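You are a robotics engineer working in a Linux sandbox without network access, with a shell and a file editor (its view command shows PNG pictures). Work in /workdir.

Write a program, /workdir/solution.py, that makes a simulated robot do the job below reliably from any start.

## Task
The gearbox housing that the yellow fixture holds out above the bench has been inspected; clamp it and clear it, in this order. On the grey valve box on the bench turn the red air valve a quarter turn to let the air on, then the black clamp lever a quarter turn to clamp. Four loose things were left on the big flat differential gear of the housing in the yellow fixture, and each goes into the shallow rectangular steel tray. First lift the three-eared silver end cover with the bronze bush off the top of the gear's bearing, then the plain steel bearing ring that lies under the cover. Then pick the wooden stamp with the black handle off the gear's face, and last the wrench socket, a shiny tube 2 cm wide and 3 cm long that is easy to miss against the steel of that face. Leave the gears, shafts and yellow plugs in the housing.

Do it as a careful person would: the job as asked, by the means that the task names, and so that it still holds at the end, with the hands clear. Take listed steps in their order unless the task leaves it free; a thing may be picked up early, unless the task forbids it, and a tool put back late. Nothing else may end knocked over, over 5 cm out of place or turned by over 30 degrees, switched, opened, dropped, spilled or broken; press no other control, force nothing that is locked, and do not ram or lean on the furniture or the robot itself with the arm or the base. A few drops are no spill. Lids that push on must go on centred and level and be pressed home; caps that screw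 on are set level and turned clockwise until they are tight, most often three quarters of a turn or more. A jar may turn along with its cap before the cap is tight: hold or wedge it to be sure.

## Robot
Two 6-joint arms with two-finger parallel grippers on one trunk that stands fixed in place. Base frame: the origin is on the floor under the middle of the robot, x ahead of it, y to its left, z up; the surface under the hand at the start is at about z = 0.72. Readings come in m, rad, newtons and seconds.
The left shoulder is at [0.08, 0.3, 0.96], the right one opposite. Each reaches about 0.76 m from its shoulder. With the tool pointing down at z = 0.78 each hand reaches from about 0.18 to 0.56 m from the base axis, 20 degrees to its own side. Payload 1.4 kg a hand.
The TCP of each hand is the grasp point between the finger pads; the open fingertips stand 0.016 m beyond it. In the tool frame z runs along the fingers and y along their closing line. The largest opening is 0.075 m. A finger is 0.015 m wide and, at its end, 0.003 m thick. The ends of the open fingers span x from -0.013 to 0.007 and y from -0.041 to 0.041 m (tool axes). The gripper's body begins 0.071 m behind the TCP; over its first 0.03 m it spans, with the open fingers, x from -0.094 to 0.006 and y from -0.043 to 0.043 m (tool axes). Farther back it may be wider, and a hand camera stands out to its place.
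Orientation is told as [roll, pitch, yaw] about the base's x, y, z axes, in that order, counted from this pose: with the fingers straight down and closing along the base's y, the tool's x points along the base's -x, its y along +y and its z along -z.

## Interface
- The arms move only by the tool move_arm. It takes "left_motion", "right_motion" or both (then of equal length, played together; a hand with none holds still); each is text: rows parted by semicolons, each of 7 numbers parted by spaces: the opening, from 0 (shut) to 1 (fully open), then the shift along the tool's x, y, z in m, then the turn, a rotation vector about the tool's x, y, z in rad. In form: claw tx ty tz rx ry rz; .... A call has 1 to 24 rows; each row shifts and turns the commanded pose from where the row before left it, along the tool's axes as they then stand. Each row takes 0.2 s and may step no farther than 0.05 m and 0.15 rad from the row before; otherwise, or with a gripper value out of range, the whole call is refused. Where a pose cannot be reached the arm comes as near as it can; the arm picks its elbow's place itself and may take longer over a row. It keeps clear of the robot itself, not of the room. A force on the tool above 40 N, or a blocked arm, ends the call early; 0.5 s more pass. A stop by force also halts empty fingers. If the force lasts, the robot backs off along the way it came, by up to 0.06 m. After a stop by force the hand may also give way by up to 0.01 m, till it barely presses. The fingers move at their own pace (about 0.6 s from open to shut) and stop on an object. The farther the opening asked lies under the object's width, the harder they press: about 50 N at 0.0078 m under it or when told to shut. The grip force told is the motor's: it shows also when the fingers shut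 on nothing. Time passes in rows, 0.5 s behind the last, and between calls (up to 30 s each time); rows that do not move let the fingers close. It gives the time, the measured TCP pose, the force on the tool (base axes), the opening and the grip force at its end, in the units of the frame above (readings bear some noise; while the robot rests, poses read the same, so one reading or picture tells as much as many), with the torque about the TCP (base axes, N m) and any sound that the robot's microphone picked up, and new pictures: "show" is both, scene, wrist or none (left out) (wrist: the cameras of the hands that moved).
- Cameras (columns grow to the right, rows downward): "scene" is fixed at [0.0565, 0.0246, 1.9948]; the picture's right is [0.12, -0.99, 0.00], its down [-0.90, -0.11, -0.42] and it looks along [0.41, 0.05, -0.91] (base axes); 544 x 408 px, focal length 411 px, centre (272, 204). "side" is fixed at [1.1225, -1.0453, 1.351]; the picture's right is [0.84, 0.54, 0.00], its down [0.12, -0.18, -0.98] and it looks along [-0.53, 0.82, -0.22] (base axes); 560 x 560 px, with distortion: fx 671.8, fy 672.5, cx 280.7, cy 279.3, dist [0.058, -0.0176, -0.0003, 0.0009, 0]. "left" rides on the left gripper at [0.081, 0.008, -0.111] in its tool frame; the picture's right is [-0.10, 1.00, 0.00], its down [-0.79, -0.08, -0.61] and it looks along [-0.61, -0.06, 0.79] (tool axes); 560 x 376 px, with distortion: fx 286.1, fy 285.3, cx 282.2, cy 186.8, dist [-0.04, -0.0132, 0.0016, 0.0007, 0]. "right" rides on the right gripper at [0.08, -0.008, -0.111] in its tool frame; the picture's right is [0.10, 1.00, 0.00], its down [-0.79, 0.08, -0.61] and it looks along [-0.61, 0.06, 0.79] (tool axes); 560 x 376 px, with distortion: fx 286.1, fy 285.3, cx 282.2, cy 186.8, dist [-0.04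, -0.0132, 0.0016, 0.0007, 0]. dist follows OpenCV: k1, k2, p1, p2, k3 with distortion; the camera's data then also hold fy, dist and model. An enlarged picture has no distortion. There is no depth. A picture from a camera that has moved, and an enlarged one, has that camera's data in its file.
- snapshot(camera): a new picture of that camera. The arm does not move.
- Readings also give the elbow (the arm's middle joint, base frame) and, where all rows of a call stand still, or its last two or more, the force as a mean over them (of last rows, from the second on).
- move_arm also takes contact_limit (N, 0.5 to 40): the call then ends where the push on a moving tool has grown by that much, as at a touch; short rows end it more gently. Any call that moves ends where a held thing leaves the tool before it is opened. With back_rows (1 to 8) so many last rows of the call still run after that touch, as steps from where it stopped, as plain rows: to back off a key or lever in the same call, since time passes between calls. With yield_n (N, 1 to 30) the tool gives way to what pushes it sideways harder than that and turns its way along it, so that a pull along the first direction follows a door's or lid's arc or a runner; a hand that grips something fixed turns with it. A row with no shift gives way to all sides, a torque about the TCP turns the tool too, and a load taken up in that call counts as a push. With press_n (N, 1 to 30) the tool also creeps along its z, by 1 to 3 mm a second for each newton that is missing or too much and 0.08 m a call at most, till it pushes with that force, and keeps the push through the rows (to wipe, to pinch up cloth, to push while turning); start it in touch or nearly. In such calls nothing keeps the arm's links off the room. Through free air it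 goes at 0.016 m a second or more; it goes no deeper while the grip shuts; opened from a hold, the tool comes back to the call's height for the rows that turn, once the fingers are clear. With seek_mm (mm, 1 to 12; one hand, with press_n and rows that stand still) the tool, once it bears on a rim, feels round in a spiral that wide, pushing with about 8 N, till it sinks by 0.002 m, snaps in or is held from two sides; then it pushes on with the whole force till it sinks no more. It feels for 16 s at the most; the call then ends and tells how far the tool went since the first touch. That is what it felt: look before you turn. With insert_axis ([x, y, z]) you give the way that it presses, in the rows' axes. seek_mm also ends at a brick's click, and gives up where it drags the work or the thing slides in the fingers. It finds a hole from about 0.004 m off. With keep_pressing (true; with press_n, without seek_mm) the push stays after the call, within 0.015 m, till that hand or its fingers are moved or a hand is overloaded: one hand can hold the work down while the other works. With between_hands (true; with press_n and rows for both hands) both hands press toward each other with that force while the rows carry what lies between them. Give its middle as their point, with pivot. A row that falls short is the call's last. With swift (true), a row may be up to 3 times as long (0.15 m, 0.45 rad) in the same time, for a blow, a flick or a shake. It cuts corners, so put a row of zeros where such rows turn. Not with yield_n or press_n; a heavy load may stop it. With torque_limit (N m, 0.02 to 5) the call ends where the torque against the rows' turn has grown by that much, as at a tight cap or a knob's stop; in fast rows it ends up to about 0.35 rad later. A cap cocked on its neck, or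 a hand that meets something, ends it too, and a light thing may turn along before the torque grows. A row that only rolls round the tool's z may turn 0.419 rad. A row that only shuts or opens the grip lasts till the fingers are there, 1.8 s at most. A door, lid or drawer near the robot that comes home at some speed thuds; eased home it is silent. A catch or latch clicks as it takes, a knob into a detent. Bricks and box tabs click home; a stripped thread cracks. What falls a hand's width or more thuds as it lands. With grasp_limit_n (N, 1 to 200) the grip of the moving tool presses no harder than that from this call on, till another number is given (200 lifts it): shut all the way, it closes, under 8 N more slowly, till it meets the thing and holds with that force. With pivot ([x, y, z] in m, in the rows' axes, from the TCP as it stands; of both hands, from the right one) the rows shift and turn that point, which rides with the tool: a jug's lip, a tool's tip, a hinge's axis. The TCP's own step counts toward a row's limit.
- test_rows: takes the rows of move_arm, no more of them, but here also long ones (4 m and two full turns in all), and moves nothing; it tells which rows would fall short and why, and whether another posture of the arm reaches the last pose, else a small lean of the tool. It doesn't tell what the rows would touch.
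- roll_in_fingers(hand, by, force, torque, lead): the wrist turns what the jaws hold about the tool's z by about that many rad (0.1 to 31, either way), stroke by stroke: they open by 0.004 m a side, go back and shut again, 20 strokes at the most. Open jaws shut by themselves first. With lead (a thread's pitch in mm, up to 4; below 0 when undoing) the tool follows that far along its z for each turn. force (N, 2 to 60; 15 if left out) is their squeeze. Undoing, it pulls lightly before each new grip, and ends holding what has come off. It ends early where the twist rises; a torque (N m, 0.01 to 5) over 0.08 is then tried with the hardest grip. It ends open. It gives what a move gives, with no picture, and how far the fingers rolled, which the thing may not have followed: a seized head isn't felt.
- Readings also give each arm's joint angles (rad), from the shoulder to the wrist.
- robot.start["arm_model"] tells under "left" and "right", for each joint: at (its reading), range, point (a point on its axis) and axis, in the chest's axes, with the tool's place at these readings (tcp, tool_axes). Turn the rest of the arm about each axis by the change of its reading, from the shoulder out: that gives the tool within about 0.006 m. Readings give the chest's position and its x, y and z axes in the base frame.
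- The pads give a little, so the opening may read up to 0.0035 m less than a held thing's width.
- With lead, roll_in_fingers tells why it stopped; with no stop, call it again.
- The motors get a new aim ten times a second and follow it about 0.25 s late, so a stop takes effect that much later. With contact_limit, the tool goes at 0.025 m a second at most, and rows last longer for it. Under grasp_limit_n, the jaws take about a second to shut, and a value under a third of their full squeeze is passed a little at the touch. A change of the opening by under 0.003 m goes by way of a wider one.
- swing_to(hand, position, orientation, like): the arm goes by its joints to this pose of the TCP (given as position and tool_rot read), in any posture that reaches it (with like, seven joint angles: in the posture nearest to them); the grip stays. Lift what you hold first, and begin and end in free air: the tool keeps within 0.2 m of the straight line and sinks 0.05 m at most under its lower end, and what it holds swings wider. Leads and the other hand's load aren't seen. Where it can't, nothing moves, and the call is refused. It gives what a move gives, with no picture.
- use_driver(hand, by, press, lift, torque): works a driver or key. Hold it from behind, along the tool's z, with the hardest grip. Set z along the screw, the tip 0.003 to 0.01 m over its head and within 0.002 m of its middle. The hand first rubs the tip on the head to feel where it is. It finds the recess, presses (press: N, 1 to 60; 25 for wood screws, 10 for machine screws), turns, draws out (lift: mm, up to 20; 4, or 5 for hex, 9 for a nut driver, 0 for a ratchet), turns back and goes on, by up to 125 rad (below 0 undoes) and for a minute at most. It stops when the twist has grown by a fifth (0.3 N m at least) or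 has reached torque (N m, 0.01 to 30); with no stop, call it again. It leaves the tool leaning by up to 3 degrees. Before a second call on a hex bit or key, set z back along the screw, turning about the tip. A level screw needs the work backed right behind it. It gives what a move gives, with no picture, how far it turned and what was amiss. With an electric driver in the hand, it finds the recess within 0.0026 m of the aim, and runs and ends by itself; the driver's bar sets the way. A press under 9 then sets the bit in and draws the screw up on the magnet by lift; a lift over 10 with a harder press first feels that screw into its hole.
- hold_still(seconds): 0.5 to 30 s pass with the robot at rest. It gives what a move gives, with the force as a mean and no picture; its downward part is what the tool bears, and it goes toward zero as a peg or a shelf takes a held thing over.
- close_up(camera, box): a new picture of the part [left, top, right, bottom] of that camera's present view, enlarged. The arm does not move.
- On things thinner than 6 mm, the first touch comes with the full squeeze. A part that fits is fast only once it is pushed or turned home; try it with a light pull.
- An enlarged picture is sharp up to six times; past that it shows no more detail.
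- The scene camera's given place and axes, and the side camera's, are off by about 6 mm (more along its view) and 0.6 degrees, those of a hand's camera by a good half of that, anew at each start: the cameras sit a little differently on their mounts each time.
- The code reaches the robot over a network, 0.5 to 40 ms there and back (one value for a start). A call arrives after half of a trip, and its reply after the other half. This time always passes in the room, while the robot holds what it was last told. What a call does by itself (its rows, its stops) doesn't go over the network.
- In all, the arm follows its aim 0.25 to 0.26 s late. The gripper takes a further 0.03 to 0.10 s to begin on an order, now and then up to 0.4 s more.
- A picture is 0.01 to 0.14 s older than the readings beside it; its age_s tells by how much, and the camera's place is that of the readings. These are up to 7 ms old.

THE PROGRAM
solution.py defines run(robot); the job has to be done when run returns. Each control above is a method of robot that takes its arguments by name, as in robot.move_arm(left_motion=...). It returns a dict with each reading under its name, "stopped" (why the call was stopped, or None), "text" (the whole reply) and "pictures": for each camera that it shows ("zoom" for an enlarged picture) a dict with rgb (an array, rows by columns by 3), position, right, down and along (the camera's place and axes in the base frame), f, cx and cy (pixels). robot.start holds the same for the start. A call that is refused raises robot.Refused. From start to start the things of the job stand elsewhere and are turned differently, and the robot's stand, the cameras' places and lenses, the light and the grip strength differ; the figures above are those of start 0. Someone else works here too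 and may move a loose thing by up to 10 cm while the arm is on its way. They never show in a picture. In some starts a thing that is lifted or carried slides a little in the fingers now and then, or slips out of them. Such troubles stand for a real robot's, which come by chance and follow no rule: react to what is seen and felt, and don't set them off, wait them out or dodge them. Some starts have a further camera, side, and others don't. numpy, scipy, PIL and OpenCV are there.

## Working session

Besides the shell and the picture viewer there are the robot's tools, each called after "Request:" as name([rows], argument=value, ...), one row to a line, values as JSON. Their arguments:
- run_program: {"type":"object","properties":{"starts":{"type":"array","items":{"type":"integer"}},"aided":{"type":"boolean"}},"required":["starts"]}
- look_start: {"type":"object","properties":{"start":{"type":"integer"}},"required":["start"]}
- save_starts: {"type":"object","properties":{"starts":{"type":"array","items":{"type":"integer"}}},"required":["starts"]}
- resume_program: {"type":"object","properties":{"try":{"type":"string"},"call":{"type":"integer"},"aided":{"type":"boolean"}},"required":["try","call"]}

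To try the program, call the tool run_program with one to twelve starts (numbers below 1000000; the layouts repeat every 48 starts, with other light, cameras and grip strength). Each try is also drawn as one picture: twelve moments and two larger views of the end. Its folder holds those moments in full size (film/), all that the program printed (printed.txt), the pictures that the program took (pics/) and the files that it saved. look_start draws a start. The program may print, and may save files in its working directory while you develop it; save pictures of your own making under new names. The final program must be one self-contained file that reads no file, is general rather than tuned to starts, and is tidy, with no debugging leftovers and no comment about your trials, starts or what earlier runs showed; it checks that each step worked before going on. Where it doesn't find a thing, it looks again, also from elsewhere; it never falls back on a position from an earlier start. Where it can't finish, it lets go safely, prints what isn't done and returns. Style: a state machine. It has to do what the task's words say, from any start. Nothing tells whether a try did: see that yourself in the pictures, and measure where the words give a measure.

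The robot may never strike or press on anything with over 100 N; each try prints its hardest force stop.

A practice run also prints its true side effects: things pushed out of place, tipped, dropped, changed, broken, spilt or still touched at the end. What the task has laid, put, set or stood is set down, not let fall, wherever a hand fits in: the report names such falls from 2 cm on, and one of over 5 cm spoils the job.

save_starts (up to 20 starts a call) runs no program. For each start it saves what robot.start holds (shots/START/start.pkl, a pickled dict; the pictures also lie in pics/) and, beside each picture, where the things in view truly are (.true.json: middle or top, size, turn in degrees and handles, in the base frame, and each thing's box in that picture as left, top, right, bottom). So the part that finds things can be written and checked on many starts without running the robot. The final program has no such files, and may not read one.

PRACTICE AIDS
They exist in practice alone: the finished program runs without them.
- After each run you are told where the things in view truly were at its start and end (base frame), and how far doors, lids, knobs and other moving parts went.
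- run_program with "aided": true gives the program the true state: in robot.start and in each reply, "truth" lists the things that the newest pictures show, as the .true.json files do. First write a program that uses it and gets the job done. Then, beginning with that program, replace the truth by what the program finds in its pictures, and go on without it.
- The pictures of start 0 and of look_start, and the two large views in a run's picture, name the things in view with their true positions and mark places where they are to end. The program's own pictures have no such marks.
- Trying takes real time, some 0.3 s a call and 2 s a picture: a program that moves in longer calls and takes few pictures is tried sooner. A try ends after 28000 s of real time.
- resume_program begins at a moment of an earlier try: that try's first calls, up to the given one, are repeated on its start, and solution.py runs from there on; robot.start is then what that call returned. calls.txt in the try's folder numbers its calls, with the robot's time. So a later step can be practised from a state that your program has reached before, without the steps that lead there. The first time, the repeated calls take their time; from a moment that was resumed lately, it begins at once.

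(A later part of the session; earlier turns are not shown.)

```bash
cd /workdir; cat src/60_ways*
```

```text
# ---------------------------------------------------------------- ways for the hand that clears the gear

SLOPE = 0.4  # of the way down to a part on the gear
COLUMN = (0.99, 1.1, 1.27)  # heights of the stops in the free column of air between the robot and the housing


class Grip(NamedTuple):
    part: Part
    pose: Pose
    opening: float
    widths: tuple
    merit: float
    slide: float = 0  # degrees round the gear's axis, for a part that is to be slid and not lifted


def best(grips):
    return max(grips, key=lambda grip: grip.merit, default=None)


def tips_at(point, heading, dip, beyond):
    """The pose with the fingertips at the height of a point, and so far beyond it."""
    axes = attitude(heading, dip)
    return Pose(point + level(heading) * beyond - axes @ FINGERTIP, axes)


def way_to(pose):
    """Places of the TCP as it comes down to a grip on the gear."""
    return np.array([pose.moved(back, back * SLOPE).at for back in (0, 0.012, 0.024, 0.04, 0.06)])


def way_from(pose):
    """Poses that draw the open fingers off a part that they have set down."""
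    return pose.backed(0.02).moved(up=0.032), pose.moved(0.02, 0.08)


def hovering(pose, back):
    """Drawn back from a grip, at a height where the fingers pass over everything on the gear."""
    return pose.moved(back, FACE_Z + 0.1 - pose.point(FINGERTIP)[2])


def entry(pose):
    """Where the way to a pinch begins."""
    return pose.backed(0.08).moved(up=0.05)


def shunned(part, heading):
    return sum(0.005 * math.exp(-((heading - missed) / 12) ** 2) for missed in part.missed)


class Ways:
    """Chooses poses that the arm reaches and that keep the hand clear of things."""

    def __init__(self, cell, hand):
        self.cell, self.hand = cell, hand
        self.corners = np.sign(level(hand.heading_to(cell.tray.at)) @ cell.tray.axes)[:2]

    def feasible(self, *poses):
        """Whether the arm reaches poses over the bench, with its wrist well clear of the housing."""
        wrists = np.array([pose.point(WRIST) for pose in poses])
        return self.cell.fixed(BULGES).distance(wrists).min() > 0.11 and self.hand.reaches(*poses)

    def before_gear(self, z):
        """A stop in the column. A laden hand keeps its dip as well as it can, so that the part stays level."""
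        hand, heading = self.hand, self.hand.heading_to(self.cell.gear.at)
        at = self.cell.gear.at - level(heading) * np.interp(z, [1.15, 1.27], [0.26, 0.23])
        dip = np.interp(z, [0.93, 1.27], [60, 30])
        if hand.laden:
            dip = max(angles_of(hand.pose().axes)[1], np.interp(z, COLUMN[:2], [26, 10]))
        return hand.steepest(np.r_[at[:2], z], heading, dip + np.array([0, -4, 6, -8, 12, *range(-12, -70, -4)]))

    def upward(self):
        return [self.before_gear(z) for z in COLUMN if z > min(self.hand.pose().at[2] - 0.03, COLUMN[1])]

    def downward(self):
        return [self.before_gear(z) for z in COLUMN[::-1] if z < max(self.hand.pose().at[2] + 0.08, COLUMN[1])]

    def lookouts(self):
        """Raised poses in which the arm hides different parts of the bench."""
        top, hand = self.before_gear(COLUMN[-1]), self.hand
        poses = [top.swung(hand.chain.shoulder, -hand.outward * swing) for swing in (30, 55)]
        return [top] + [pose for pose in poses if abs(angles_of(pose.axes)[0]) < 80 and hand.reaches(pose)]

    def over_gear(self, part):
        hand, at = self.hand, part.thing.at
        poses = [hovering(tips_at(at, hand.heading_to(at), dip, 0.0), 0.09) for dip in (20, 16, 12, 8, 4)]
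        return next((pose for pose in poses if hand.reaches(pose.moved(back=-0.02))), poses[-1])

    def over_bench(self, thing):
        """A pose that shows the hand's camera much of a thing on the bench, and keeps a held part well over it."""
        hand, foot, hull, poses = self.hand, thing.footprint()[0], thing.hull(), []
        present = angles_of(hand.pose().axes)[1]
        for back, swing, dip in product((0.1, 0.06, 0.02, -0.04, -0.08), range(-60, 61, 20), range(46, 89, 6)):
            heading = hand.heading_to(foot) + swing
            pose = Pose(foot - level(heading) * back + UP * 0.16, attitude(heading, dip))
            cost = 0.015 * abs(dip - present) + 4 * abs(back) if hand.laden else 0.004 * abs(dip - 70)
            poses.append((hand.share_in_view(pose, hull) - cost - 0.003 * abs(swing), pose))
        for _, pose in sorted(poses, key=lambda pair: -pair[0]):
            if hand.clearance(*pose, FULL_OPENING, [TRUNK, self.cell.fixed(BULGES)]) > 0.025 and self.feasible(pose):
                return pose
        raise Trouble('the %s hand cannot get over that part of the bench' % hand.side)

    def grips(self, part, headings=None, slide=0, ignored=None):
        """Ways to hold a part that stands on the gear, and to slide it some degrees round the gear's axis.

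        Their merit is in the room round the fingers and the camera, a deep hold, and a bent elbow."""
        hand, cell, point = self.hand, self.cell, part.thing.at + UP * part.tips
        straight = hand.heading_to(point)
        loose, housing = [cell.fixed(GEAR), *cell.things_on('gear', part, ignored)], [cell.fixed(BULGES)]
        for heading, beyond in product(headings or straight + np.arange(-54, 55, 3), (0.005, 0.008, 0.011)):
            for dip in range(0, 31, 2):
                pose = tips_at(point, heading, dip, beyond)
                ends = [pose.swung(cell.gear.at, angle) for angle in {0, slide}]
                solved = [hand.solve(end) for end in ends]
                if not all(reached for _, reached in solved):
                    break
                room, gap = (min(hand.clearance(way_to(end), end.axes, part.opening, things).min() for end in ends)
                             for things in (loose, housing))
                if room > 0.0 and gap > -0.008:
                    stretch = max(0.7 - min(angles[2] for angles, _ in solved), 0)
                    merit = (min(room, 0.006) + min(2.5 * gap, gap, 0.006) + beyond + 2e-4 * min(dip, 20)
                             - 0.17 * stretch ** 2 - 5e-5 * abs(heading - straight) - shunned(part, heading))
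                    yield Grip(part, pose, part.opening, part.widths, merit, slide)

    def plan_slide(self, part, least):
        """A grip that slides the stamp to where it leaves a part a grip of more than some merit, or None."""
        hand, stamp, centre = self.hand, self.cell.stamp, self.cell.gear.at
        free, merits = sorted(self.grips(part, ignored=stamp), key=lambda grip: -grip.merit)[:250], {}
        obstacles = [self.cell.fixed(HOUSING), *self.cell.things_on('gear', stamp, part)]
        for sense in (1, -1):
            for angle in sense * np.arange(8, 81, 8):
                slid = stamp.thing.swung(centre, angle)
                if min(thing.distance(slid.hull() + UP * 0.01).min() for thing in obstacles) < 0.006:
                    break
                rooms = [hand.clearance(way_to(grip.pose), grip.pose.axes, grip.opening, [slid]).min() for grip in free]
                merits[angle] = max([-1.0] + [grip.merit + min(room - 0.012, 0) for grip, room in zip(free, rooms)])
        for angle in sorted(merits, key=lambda angle: 1e-4 * abs(angle) - merits[angle]):
            grip = merits[angle] > least and best(self.grips(stamp, slide=angle))
            if grip and grip.merit > 0.018:
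                return grip
        return None

    def plan_grip(self, part):
        """The best grip for a part on the gear; or one that slides the stamp aside, if that makes much more room."""
        grip, stamp = best(self.grips(part)), self.cell.stamp
        if part is self.cell.ring and stamp.thing and not (grip and grip.merit > 0.016):
            grip = self.plan_slide(part, grip.merit + 0.002 if grip else 0.0) or grip
        if not grip:
            raise Trouble('there is no room to take the %s' % part.name)
        return grip

    def pinch_poses(self, thing, pinch, dips):
        """Poses with the pads at a pinch and the fingers clear of what the thing lies on, and what each costs."""
        hand, lifts = self.hand, np.arange(0, 0.0085, 0.001)
        straight, ground = hand.heading_to(thing.at), Thing([Solid((-50, 1), 60)], thing.footprint()[0])
        for twist, dip in product(range(0, 360, pinch.every), dips):
            point = thing.world((level(twist) * pinch.radius + UP * pinch.z) / 1000)
            across = thing.axes @ spin(twist) @ pinch.closing
            across *= math.copysign(1, across @ level(straight + 90))
            heading, roll = bearing(across) - 90, math.degrees(math.atan2(across[2], np.linalg.norm(across[:2])))
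            axes = attitude(heading, dip, roll)
            places = point - axes @ PAD + UP * lifts[:, None]
            free = np.minimum(hand.clearance(places, axes, pinch.width / 1000 + 0.003, [thing, ground]),
                              hand.clearance(places, axes, pinch.opening(), [ground])) > -0.001
            if abs(roll) < 50 and free.any():
                cost = 1e-4 * abs(roll) + 4e-5 * abs(wrap(heading - straight))
                cost += 0.3 * lifts[free.argmax()] + 3e-5 * abs(dip - np.mean(dips))
                yield Pose(places[free.argmax()], axes), cost

    def plan_pinch(self, part):
        """The way to take up a fallen part, as it lies, that leaves the most room round the hand."""
        hand, cell, grips = self.hand, self.cell, []
        if part.thing.at[2] > HIGH_UP:
            dips, margin, near = range(0, 41, 5), -0.006, [cell.fixed(GEAR), *cell.things_on('gear')]
        else:
            dips, margin = range(48, 91, 6), 0.01
            near = [cell.fixed(BLUE_TRAY), Thing(TRAY_WALLS, cell.tray.at, cell.tray.yaw), cell.box, *cell.levers,
                    *cell.things_on('tray')]
        for rank, pinch in enumerate(part.pinches):
            width, opening = pinch.width / 1000, pinch.opening()
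            for pose, cost in self.pinch_poses(part.thing, pinch, dips):
                if self.feasible(pose, entry(pose)):
                    way = np.array([pose.backed(back).at for back in (0.005, 0.015, 0.04, 0.08)] + [entry(pose).at])
                    room = min(hand.clearance(way, pose.axes, opening, [part.thing, *near]).min(),
                               hand.clearance(way, pose.axes, opening, [TRUNK, cell.fixed(BULGES)]).min() - margin)
                    if room > 0.001:
                        merit = min(room, 0.008) - cost - 0.002 * rank - shunned(part, angles_of(pose.axes)[0])
                        grips.append(Grip(part, pose, opening, (max(width - 0.008, EMPTY), width + 0.008), merit))
        if not grips:
            raise Trouble('there is no room to take up the %s' % part.name)
        return best(grips)

    def spots_for(self, part, tray, bounds):
        """The best spots for a part in a tray, and their merits: towards its corner, with room left for the rest."""
        spots = np.array([(x, y, 4) for x in range(-60, 61, 6) for y in range(-80, 81, 8)]) / 1000
        bias, spots = 0.06 * spots[:, :2] @ (self.corners * part.corner), tray.world(spots)
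        room = np.min([thing.distance(spots + UP * 0.005) for thing in bounds], axis=0)
        room[TRUNK.distance(spots + UP * 0.12) < 0.065] = -1
        apart, size = np.linalg.norm(spots[:, None] - spots, axis=2), part.thing.footprint()[1]
        free, least = np.minimum(room, apart - size), np.minimum(room - size, 0.008)
        for other in (thing.footprint()[1] for thing in self.cell.things_on('gear')):
            then = np.argmax(np.minimum(free - other, 0.008) + 0.06 * apart, axis=1)
            least = np.minimum(least, free[np.arange(len(spots)), then] - other)
            free = np.minimum(free, apart[then] - other)
        merits = np.minimum(room - size, 0.01) + 2 * least + bias
        top = np.argsort(-merits)[:40]
        return spots[top], merits[top]

    def plan_place(self, grip, tray):
        """A pose that sets a held part down in a tray, and the part as it will then lie."""
        hand, cell, part = self.hand, self.cell, grip.part
        foot, (held, steep, roll) = part.thing.footprint()[0], angles_of(grip.pose.axes)
        tips = grip.pose.point(FINGERTIP) - foot
        tips[2] = max(tips[2] - 0.001, 0.002)
        laid = cell.things_on('tray')
        bounds = [Thing(TRAY_WALLS, tray.at, tray.yaw), *(thing.plinth(12) for thing in laid)]
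        (spots, merits), plans = self.spots_for(part, tray, bounds), []
        for swing, dip in product(range(-90, 91, 15), range(28, 89, 4)):
            heading = hand.heading_to(tray.at) + swing
            axes = attitude(heading, dip, roll)
            places = spots + spin(heading - held) @ tips - axes @ FINGERTIP
            gaps = np.minimum(hand.clearance(places, axes, grip.opening, [*bounds, *laid, cell.box, *cell.levers]),
                              hand.clearance([places, places + UP * 0.08], axes, grip.opening, [TRUNK]).min(0) - 0.008)
            most = min(places[0, 2] + (axes @ hand.mount.at)[2] - 0.018 - BENCH_Z, 0.008)
            tilt = abs(dip - steep)
            scores = merits + np.minimum(gaps, most) - max(2e-4 * tilt, 2e-3 * (tilt - 36)) - 5e-5 * abs(swing)
            plans += [(score, Pose(at, axes), heading, spot) for score, at, spot in zip(scores, places, spots)]
        for _, pose, heading, spot in sorted(plans, key=lambda plan: -plan[0])[:2000]:
            if self.feasible(*way_from(pose), pose.moved(up=0.08), pose):
                return pose, part.thing.swung(foot, heading - held).shifted(spot - foot)
        raise Trouble('the tray is out of reach')
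```

```bash
cd /workdir; cat src/70_job*
```

```text
# ---------------------------------------------------------------- the job

class Lever(NamedTuple):
    name: str
    sense: int   # 1 if it is turned anticlockwise, -1 if clockwise
    stop: float  # where it points when turned, in degrees from the valve box's x axis


LEVERS = [Lever('red air valve', 1, 0), Lever('black clamp lever', -1, -90)]
MOST_TRIES = 8


class Job:
    """A state machine: each state does one step, checks it, and returns the next state."""

    def __init__(self, robot):
        self.robot = robot
        self.hands = [Hand(robot, 'left'), Hand(robot, 'right')]
        self.cell = Cell(robot, self.hands)
        self.hand = self.ways = self.grip = None
        self.turned = 0
        self.tries = 0  # of the present state, for the present lever or part

    def run(self):
        state, visits = self.survey, collections.Counter()
        while state:
            step = state.__name__, self.turned, self.cell.next_part()
            visits[step] = self.tries = visits[step] + 1
            try:
                state = state() if self.tries <= MOST_TRIES else self.give_up()
            except (Trouble, self.robot.Refused) as trouble:
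                print('Setback: %s.' % trouble)
                state = self.recover
        left = [*LEVERS[self.turned:], *(part for part in self.cell.parts if part.place != 'tray')]
        print('Not done: the %s.' % ', the '.join(step.name for step in left) if left else 'All done.')

    # ---- states: finding the work

    def survey(self):
        cell = self.cell
        for name, find in (('valve box', cell.find_box), ('gear', cell.find_gear), ('tray', cell.find_tray)):
            if not any(map(find, cell.views())):
                raise Trouble('the %s is not in sight' % name)
        self.hand, picker = (min(self.hands, key=lambda hand: np.linalg.norm(hand.chain.shoulder - at))
                             for at in (cell.box.world(BLACK_PIVOT / 2), cell.gear.at))
        self.ways = Ways(cell, picker)
        return self.view_levers

    def look_again(self):
        """Swing the hands aside, outward and inward by turns, for new views."""
        for hand in self.hands:
            heading = hand.outward * (35 if self.tries % 2 else -25)
            hand.travel(Pose(hand.chain.shoulder + level(heading) * 0.23 - UP * 0.05, attitude(heading, 85)))
        self.cell.overview()
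        return self.survey

    def resume(self):
        """Go on with what is left."""
        part = self.cell.next_part()
        if self.turned < len(LEVERS):
            return self.view_levers
        if part is None:
            return self.withdraw
        if self.hand.laden:
            return self.carry
        return self.view_gear if part.place == 'gear' else self.search

    # ---- states: the levers

    def view_levers(self):
        """See how far the lever that is next has been turned."""
        hand, cell, (name, _, stop) = self.hand, self.cell, LEVERS[self.turned]
        hand.site, hand.claw = 'levers', 0.0
        middle = cell.box.world(BLACK_PIVOT / 2)
        heading = hand.heading_to(middle) + 8 * (self.tries // 3) * (-1) ** self.tries
        hand.travel(hand.steepest(middle - level(heading) * 0.08 + UP * 0.115, heading, range(62, 41, -4)), lead=0.0)
        view = hand.register([cell.box])
        home = Thing(cell.levers[self.turned].shape, cell.levers[self.turned].at, cell.box.yaw + stop)
        (handle,), fit = seek(view, [home], 0.0, 95)
        if fit.tint < 0.3:
            raise Trouble('the %s is not in sight' % name)
        cell.levers[self.turned] = handle
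        if abs(wrap(handle.yaw - home.yaw)) < 1 + self.tries:
            self.turned += 1
        return self.turn_lever if self.turned < len(LEVERS) else self.leave_levers

    def turn_lever(self):
        """Push the next lever round to its stop with the shut fingers."""
        hand, handle, (_, sense, stop) = self.hand, self.cell.levers[self.turned], LEVERS[self.turned]
        home = Thing(handle.shape, handle.at, self.cell.box.yaw + stop)
        heading = hand.heading_to(handle.at)
        axes = hand.steepest(handle.at + level(heading) * 0.05 + UP * 0.05, heading, range(66, 45, -4)).axes
        angles = handle.yaw + sense * np.arange(-60, sense * wrap(home.yaw - handle.yaw) + 10, 2)
        arc = np.array([handle.at + level(angle) * 0.046 + UP * 0.009 - axes[:, 2] * 0.013 for angle in angles])
        first = max(np.argmax(hand.clearance(arc, axes, 0.0, [handle]) < 0.010) - 1, 0)
        last = first + np.argmax(hand.clearance(arc[first:], axes, 0.0, [home]) < 0.0) + 3
        hand.stroke([Pose(at, axes) for at in arc[first:last + 1]])
        return self.view_levers

    def leave_levers(self):
        """Hand over to the arm that is nearer to the gear."""
        hand, self.hand = self.hand, self.ways.hand
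        hand.site, hand.claw = None, 1.0
        if hand is not self.hand:
            heading = hand.outward * 50
            hand.travel(Pose(hand.chain.shoulder + level(heading) * 0.3 + UP * 0.02, attitude(heading, 80)))
        return self.view_bench

    # ---- states: taking a part off the gear

    def view_bench(self):
        """Note how the bench looks, so that a part that falls on it will stand out."""
        for _ in self.overviews():
            self.cell.keep_backdrop()
        return self.meet_tray

    def meet_tray(self):
        """Learn the hand's error at the tray while nothing in the fingers blocks its view."""
        self.view_tray(*self.ways.downward())
        return self.resume

    def view_gear(self):
        """Rise before the housing and find the parts that are still on the gear."""
        hand, cell, part = self.hand, self.cell, self.cell.next_part()
        hand.site, hand.claw = 'gear', part.opening / FULL_OPENING
        hand.travel(*self.ways.upward())
        cell.overview()
        above = cell.close_up(cell.gear.at, 0.13)
        bare = (cell.cover, cell.stamp) if part is cell.cover else cell.parts
        seen = [other for other in bare if other.place == 'gear' and cell.find_on_gear(other, above)]
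        view = self.register_gear()
        if part not in seen and not cell.find_on_gear(part, view):
            return self.search
        hand.travel(self.ways.over_gear(part))
        self.register_gear()
        return self.choose_grip

    def choose_grip(self):
        self.grip = self.ways.plan_grip(self.cell.next_part())
        return self.approach

    def approach(self):
        """Come near in stages, with the camera above the housing's rim, and look at each."""
        hand, cell, part = self.hand, self.cell, self.grip.part
        hand.claw = self.grip.opening / FULL_OPENING
        hand.travel(hovering(self.grip.pose, 0.08))
        for back in (0.055, 0.034):
            pose = self.grip.pose.moved(back, back * SLOPE)
            hand.follow([pose.moved(up=max(FACE_Z + 0.004 - pose.point(hand.mount.at)[2], 0))], back / 4)
            _, fit = seek(self.register_gear(), [part.thing], 0.002, 0, [cell.gear, *cell.things_on('gear', part)], 500)
            if part is not cell.socket and fit.edges < 0.17:
                raise Trouble('the %s is not where it was' % part.name)
            headings = [angles_of(pose.axes)[0] + swing for swing in (-2, 0, 2)]
            self.grip = best(self.ways.grips(part, headings, self.grip.slide)) or self.grip
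        return self.close_in

    def close_in(self):
        """Slide the open fingers round the part, a little high, lower them, and shut them."""
        hand, part, goal = self.hand, self.grip.part, self.grip.pose
        ahead, high = level(angles_of(goal.axes)[0]), goal.tipped(1.3)
        hand.creep(high.moved(0.018, 0.005))
        hand.aim(high.moved(0.018, 0.005).at)
        for _ in range(3):
            if (high.at - hand.pose().at) @ ahead > 0.003:
                hand.creep(high)
        hand.aim(goal.at)
        miss, beyond = hand.pose().at - goal.at, (goal.point(FINGERTIP) - part.thing.at) @ ahead
        self.shut(beyond + miss @ ahead > 0.0015 and np.linalg.norm(np.cross(miss, ahead)) < 0.007)
        return self.slide_aside if self.grip.slide else self.lift

    def slide_aside(self):
        """Take the stamp round the gear's face in short steps, for as long as the hand keeps to its way."""
        hand, stamp, centre, start = self.hand, self.cell.stamp, self.cell.gear.at, self.hand.pose()
        for angle in np.linspace(0, self.grip.slide, abs(self.grip.slide) // 8 + 1)[1:]:
            goal = start.swung(centre, angle)
            hand.creep(goal)
            if np.linalg.norm(hand.pose().at - goal.at) > 0.008:
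                break
        hand.aim(goal.at)
        hand.open_to(self.grip.opening)
        hand.creep(hand.pose().moved(0.05, 0.03))
        stamp.thing = stamp.thing.swung(centre, angle)
        return self.view_gear

    def lift(self):
        """The joints give way under the load, so it takes some goes until the part is free."""
        hand, start = self.hand, self.hand.pose()
        hand.laden, self.grip.part.place = True, 'astray'
        for _ in range(3):
            if hand.pose().at[2] < start.at[2] + 0.012:
                hand.creep(start.moved(0.007, 0.022), lead=0.045)
        if hand.site == 'gear':
            hand.travel(start.moved(0.06, 0.05), start.moved(0.11, 0.07), self.ways.before_gear(COLUMN[-1]))
        else:
            hand.travel(entry(start))
        self.check_hold()
        return self.carry if hand.site == 'gear' else self.lay_down

    # ---- states: into the tray

    def carry(self):
        """Find the tray anew."""
        if not any(map(self.cell.find_tray, self.overviews())):
            raise Trouble('the tray is not in sight')
        return self.lay_down

    def lay_down(self):
        """Go straight over the part's place if the tray will be in view from there, and else by way of a wider view."""
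        hand, tray, way = self.hand, self.cell.tray, self.ways.downward()
        hand.site = 'tray'
        place, laid = self.ways.plan_place(self.grip, tray)
        above = place.moved(up=0.08)
        if self.tries > 1 or hand.share_in_view(above, tray.hull()) < 0.3:
            self.view_tray(*way)
            way = []
        hand.travel(*way, above)
        self.check_hold()
        if hand.share_in_view(hand.pose(), tray.hull()) > 0.2:
            self.register_tray()
        self.set_down(place)
        self.grip.part.thing = laid
        return self.check_laid

    def check_laid(self):
        cell, part = self.cell, self.grip.part
        (part.thing,), fit = seek(self.view_tray(), [part.thing], 0.03, 30, cell.things_on('tray'), 6000)
        if fit.edges > 0.2 and cell.in_tray(part.thing):
            part.place = 'tray'
        return self.resume

    def withdraw(self):
        self.hand.site, self.hand.claw = None, 1.0
        self.hand.travel(*self.ways.downward())

    # ---- states: after a setback

    def recover(self):
        if self.hand is None:
            return self.look_again
        self.back_out()
        return self.resume

    def search(self):
        """Look for a part that is not where it was; failing that, have another look at the gear."""
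        cell, part = self.cell, self.cell.next_part()
        found = len(part.searches) < 5 and cell.find_fallen(part, self.likely_spots(part))
        part.searches.append(found)
        if found:
            return self.view_astray if part.place == 'astray' else self.resume
        if part.searches.count(False) > 1:
            part.place = 'lost'
            return self.view_bench
        part.place, part.thing = 'gear', part.stood
        return self.view_gear

    def view_astray(self):
        """Look at a fallen part from near, and decide how to pinch it."""
        hand, part = self.hand, self.cell.next_part()
        hand.claw, high = 1.0, part.thing.at[2] > HIGH_UP
        if high:
            hand.site = 'gear'
            hand.travel(*self.ways.upward())
            self.register_gear()
        else:
            self.view_tray(*self.ways.downward())
        try:
            hand.travel(self.ways.over_gear(part) if high else self.ways.over_bench(part.thing))
            if not high:
                spot = np.r_[part.thing.footprint()[0][:2], BENCH_Z]
                part.thing = self.cell.recognise(hand.look(), part, spot, 0.025)[0] or part.thing
            self.track(part, 0.02, 8, 0.03 if high else 0.006, 0.33)
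            self.grip = self.ways.plan_pinch(part)
        except Trouble:
            part.ruled_out.append(part.thing)
            raise
        return self.pinch

    def pinch(self):
        """Come at a fallen part along the fingers, mending the aim from the hand's pictures, and shut them."""
        hand, part, goal = self.hand, self.grip.part, self.grip.pose
        hand.claw = self.grip.opening / FULL_OPENING
        hand.travel(entry(goal))
        for back in (0.07, 0.04):
            hand.follow([goal.backed(back)], back / 4)
            goal = Pose(goal.at + self.track(part, back / 6, 0, back / 15, 0.25), goal.axes)
        self.grip = self.grip._replace(pose=goal)
        for pose in (goal.backed(0.025), goal.backed(0.008), goal):
            hand.creep(pose)
            hand.aim(pose.at)
            if np.linalg.norm(hand.pose().at - pose.at) > 0.012:
                break
        self.shut(np.linalg.norm(hand.pose().at - goal.at) < 0.009)
        return self.lift

    def give_up(self):
        """Back out, and set what the hand holds down on the bench before the housing."""
        with contextlib.suppress(Trouble, self.robot.Refused):
            if self.hand:
                self.back_out()
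            if self.hand and self.hand.laden:
                way = self.ways.downward()
                self.hand.travel(*way)
                self.set_down(self.ways.plan_place(self.grip, Thing(TRAY, np.r_[way[-1].at[:2], BENCH_Z]))[0])

    # ---- what the states share

    def overviews(self):
        """New overviews, with the raised arm swung farther out of the way for each."""
        for pose in self.ways.lookouts():
            way = [*self.ways.upward()[:-1], pose]
            if np.linalg.norm(pose.at - self.hand.pose().at) > 0.06:
                self.hand.travel(*way)
            yield self.cell.overview()

    def likely_spots(self, part):
        """Where a part may have got to, each with a reach. A lying socket is too like the gear to be told on it."""
        cell = self.cell
        for view in self.overviews():
            cell.find_tray(view)
            yield from ((spot, 0.03) for spot in islice(cell.changes(part), 4))
        if part.thing and part.thing.at[2] < HIGH_UP:
            yield np.r_[part.thing.footprint()[0][:2], BENCH_Z], 0.04
        if part is not cell.socket:
            yield cell.gear.at, 0.09

    def register_gear(self):
        cell = self.cell
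        small = cell.things_on('gear', cell.cover, cell.ring, cell.stamp)
        return self.hand.register([cell.gear, *cell.things_on('gear', cell.socket)], small)

    def register_tray(self):
        view = self.hand.register([self.cell.tray, self.cell.box, *self.cell.levers])
        if seek(view, [self.cell.tray], 0.002, samples=500)[1].edges < 0.17:
            del self.hand.beliefs['tray']
            raise Trouble('the tray is not where it was')
        return view

    def view_tray(self, *way):
        self.hand.site = 'tray'
        self.hand.travel(*way, self.ways.over_bench(self.cell.tray))
        return self.register_tray()

    def track(self, part, reach, swing, rise, least):
        """Find a fallen part again in the hand's picture. Gives how far it is from where it was thought to be."""
        before = part.thing.at
        (part.thing,), fit = seek(self.hand.look(), [part.thing], reach, swing, samples=20000, rise=rise)
        if fit.edges < least:
            raise Trouble('the %s is not where it was' % part.name)
        return part.thing.at - before

    def holding(self):
        """Whether the jaws are as wide as the grip should have them, or hold anything at all in the air."""
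        width, (least, most) = self.hand.width(), self.grip.widths
        aloft = np.linalg.norm(self.hand.pose().at - self.grip.pose.at) > 0.02
        return least < width < most or aloft and width > EMPTY

    def check_hold(self):
        if not self.holding():
            raise Trouble('the %s has left the fingers' % self.grip.part.name)

    def shut(self, arrived):
        if arrived:
            self.hand.open_to(0.0)
        if not (arrived and self.holding()):
            self.grip.part.missed.append(angles_of(self.grip.pose.axes)[0])
            raise Trouble('the fingers did not get the %s' % self.grip.part.name)

    def set_down(self, place):
        """Lower the held part until its edge is down, let it swing flat in a light grip, and let go."""
        hand, grip = self.hand, self.grip
        tilt = angles_of(place.axes)[1] - angles_of(grip.pose.axes)[1]
        edge = grip.part.thing.footprint()[1] * abs(math.sin(math.radians(tilt)))
        for height in (0.06, edge + 0.028, edge):
            hand.creep(place.moved(up=height))
        with contextlib.suppress(Trouble):
            hand.creep(place.moved(up=-0.006), lead=0.0, grasp_limit_n=6)
        hand.laden = False
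        hand.open_to(grip.opening)
        off, clear = way_from(place)
        hand.creep(off, lead=0.0)
        hand.travel(clear)

    def back_out(self):
        """Let go of anything but a lifted part, and draw the hand into free air."""
        hand = self.hand
        if hand.laden:
            hand.open_to(0.0)
            hand.laden = self.holding()
        if not hand.laden and hand.claw == 0 and hand.width() > EMPTY:
            hand.open_to(hand.width() + 0.02)
        pose = hand.pose()
        if pose.at[2] > HIGH_UP and np.linalg.norm((pose.at - self.cell.gear.at)[:2]) < 0.15:
            hand.creep(pose.moved(0.02, 0.012), pose.moved(0.08, 0.045), lead=0.0)
        elif pose.at[2] < BENCH_Z + 0.13:
            hand.creep(pose.backed(0.03).moved(up=0.05), lead=0.0)


def run(robot):
    Job(robot).run()
```

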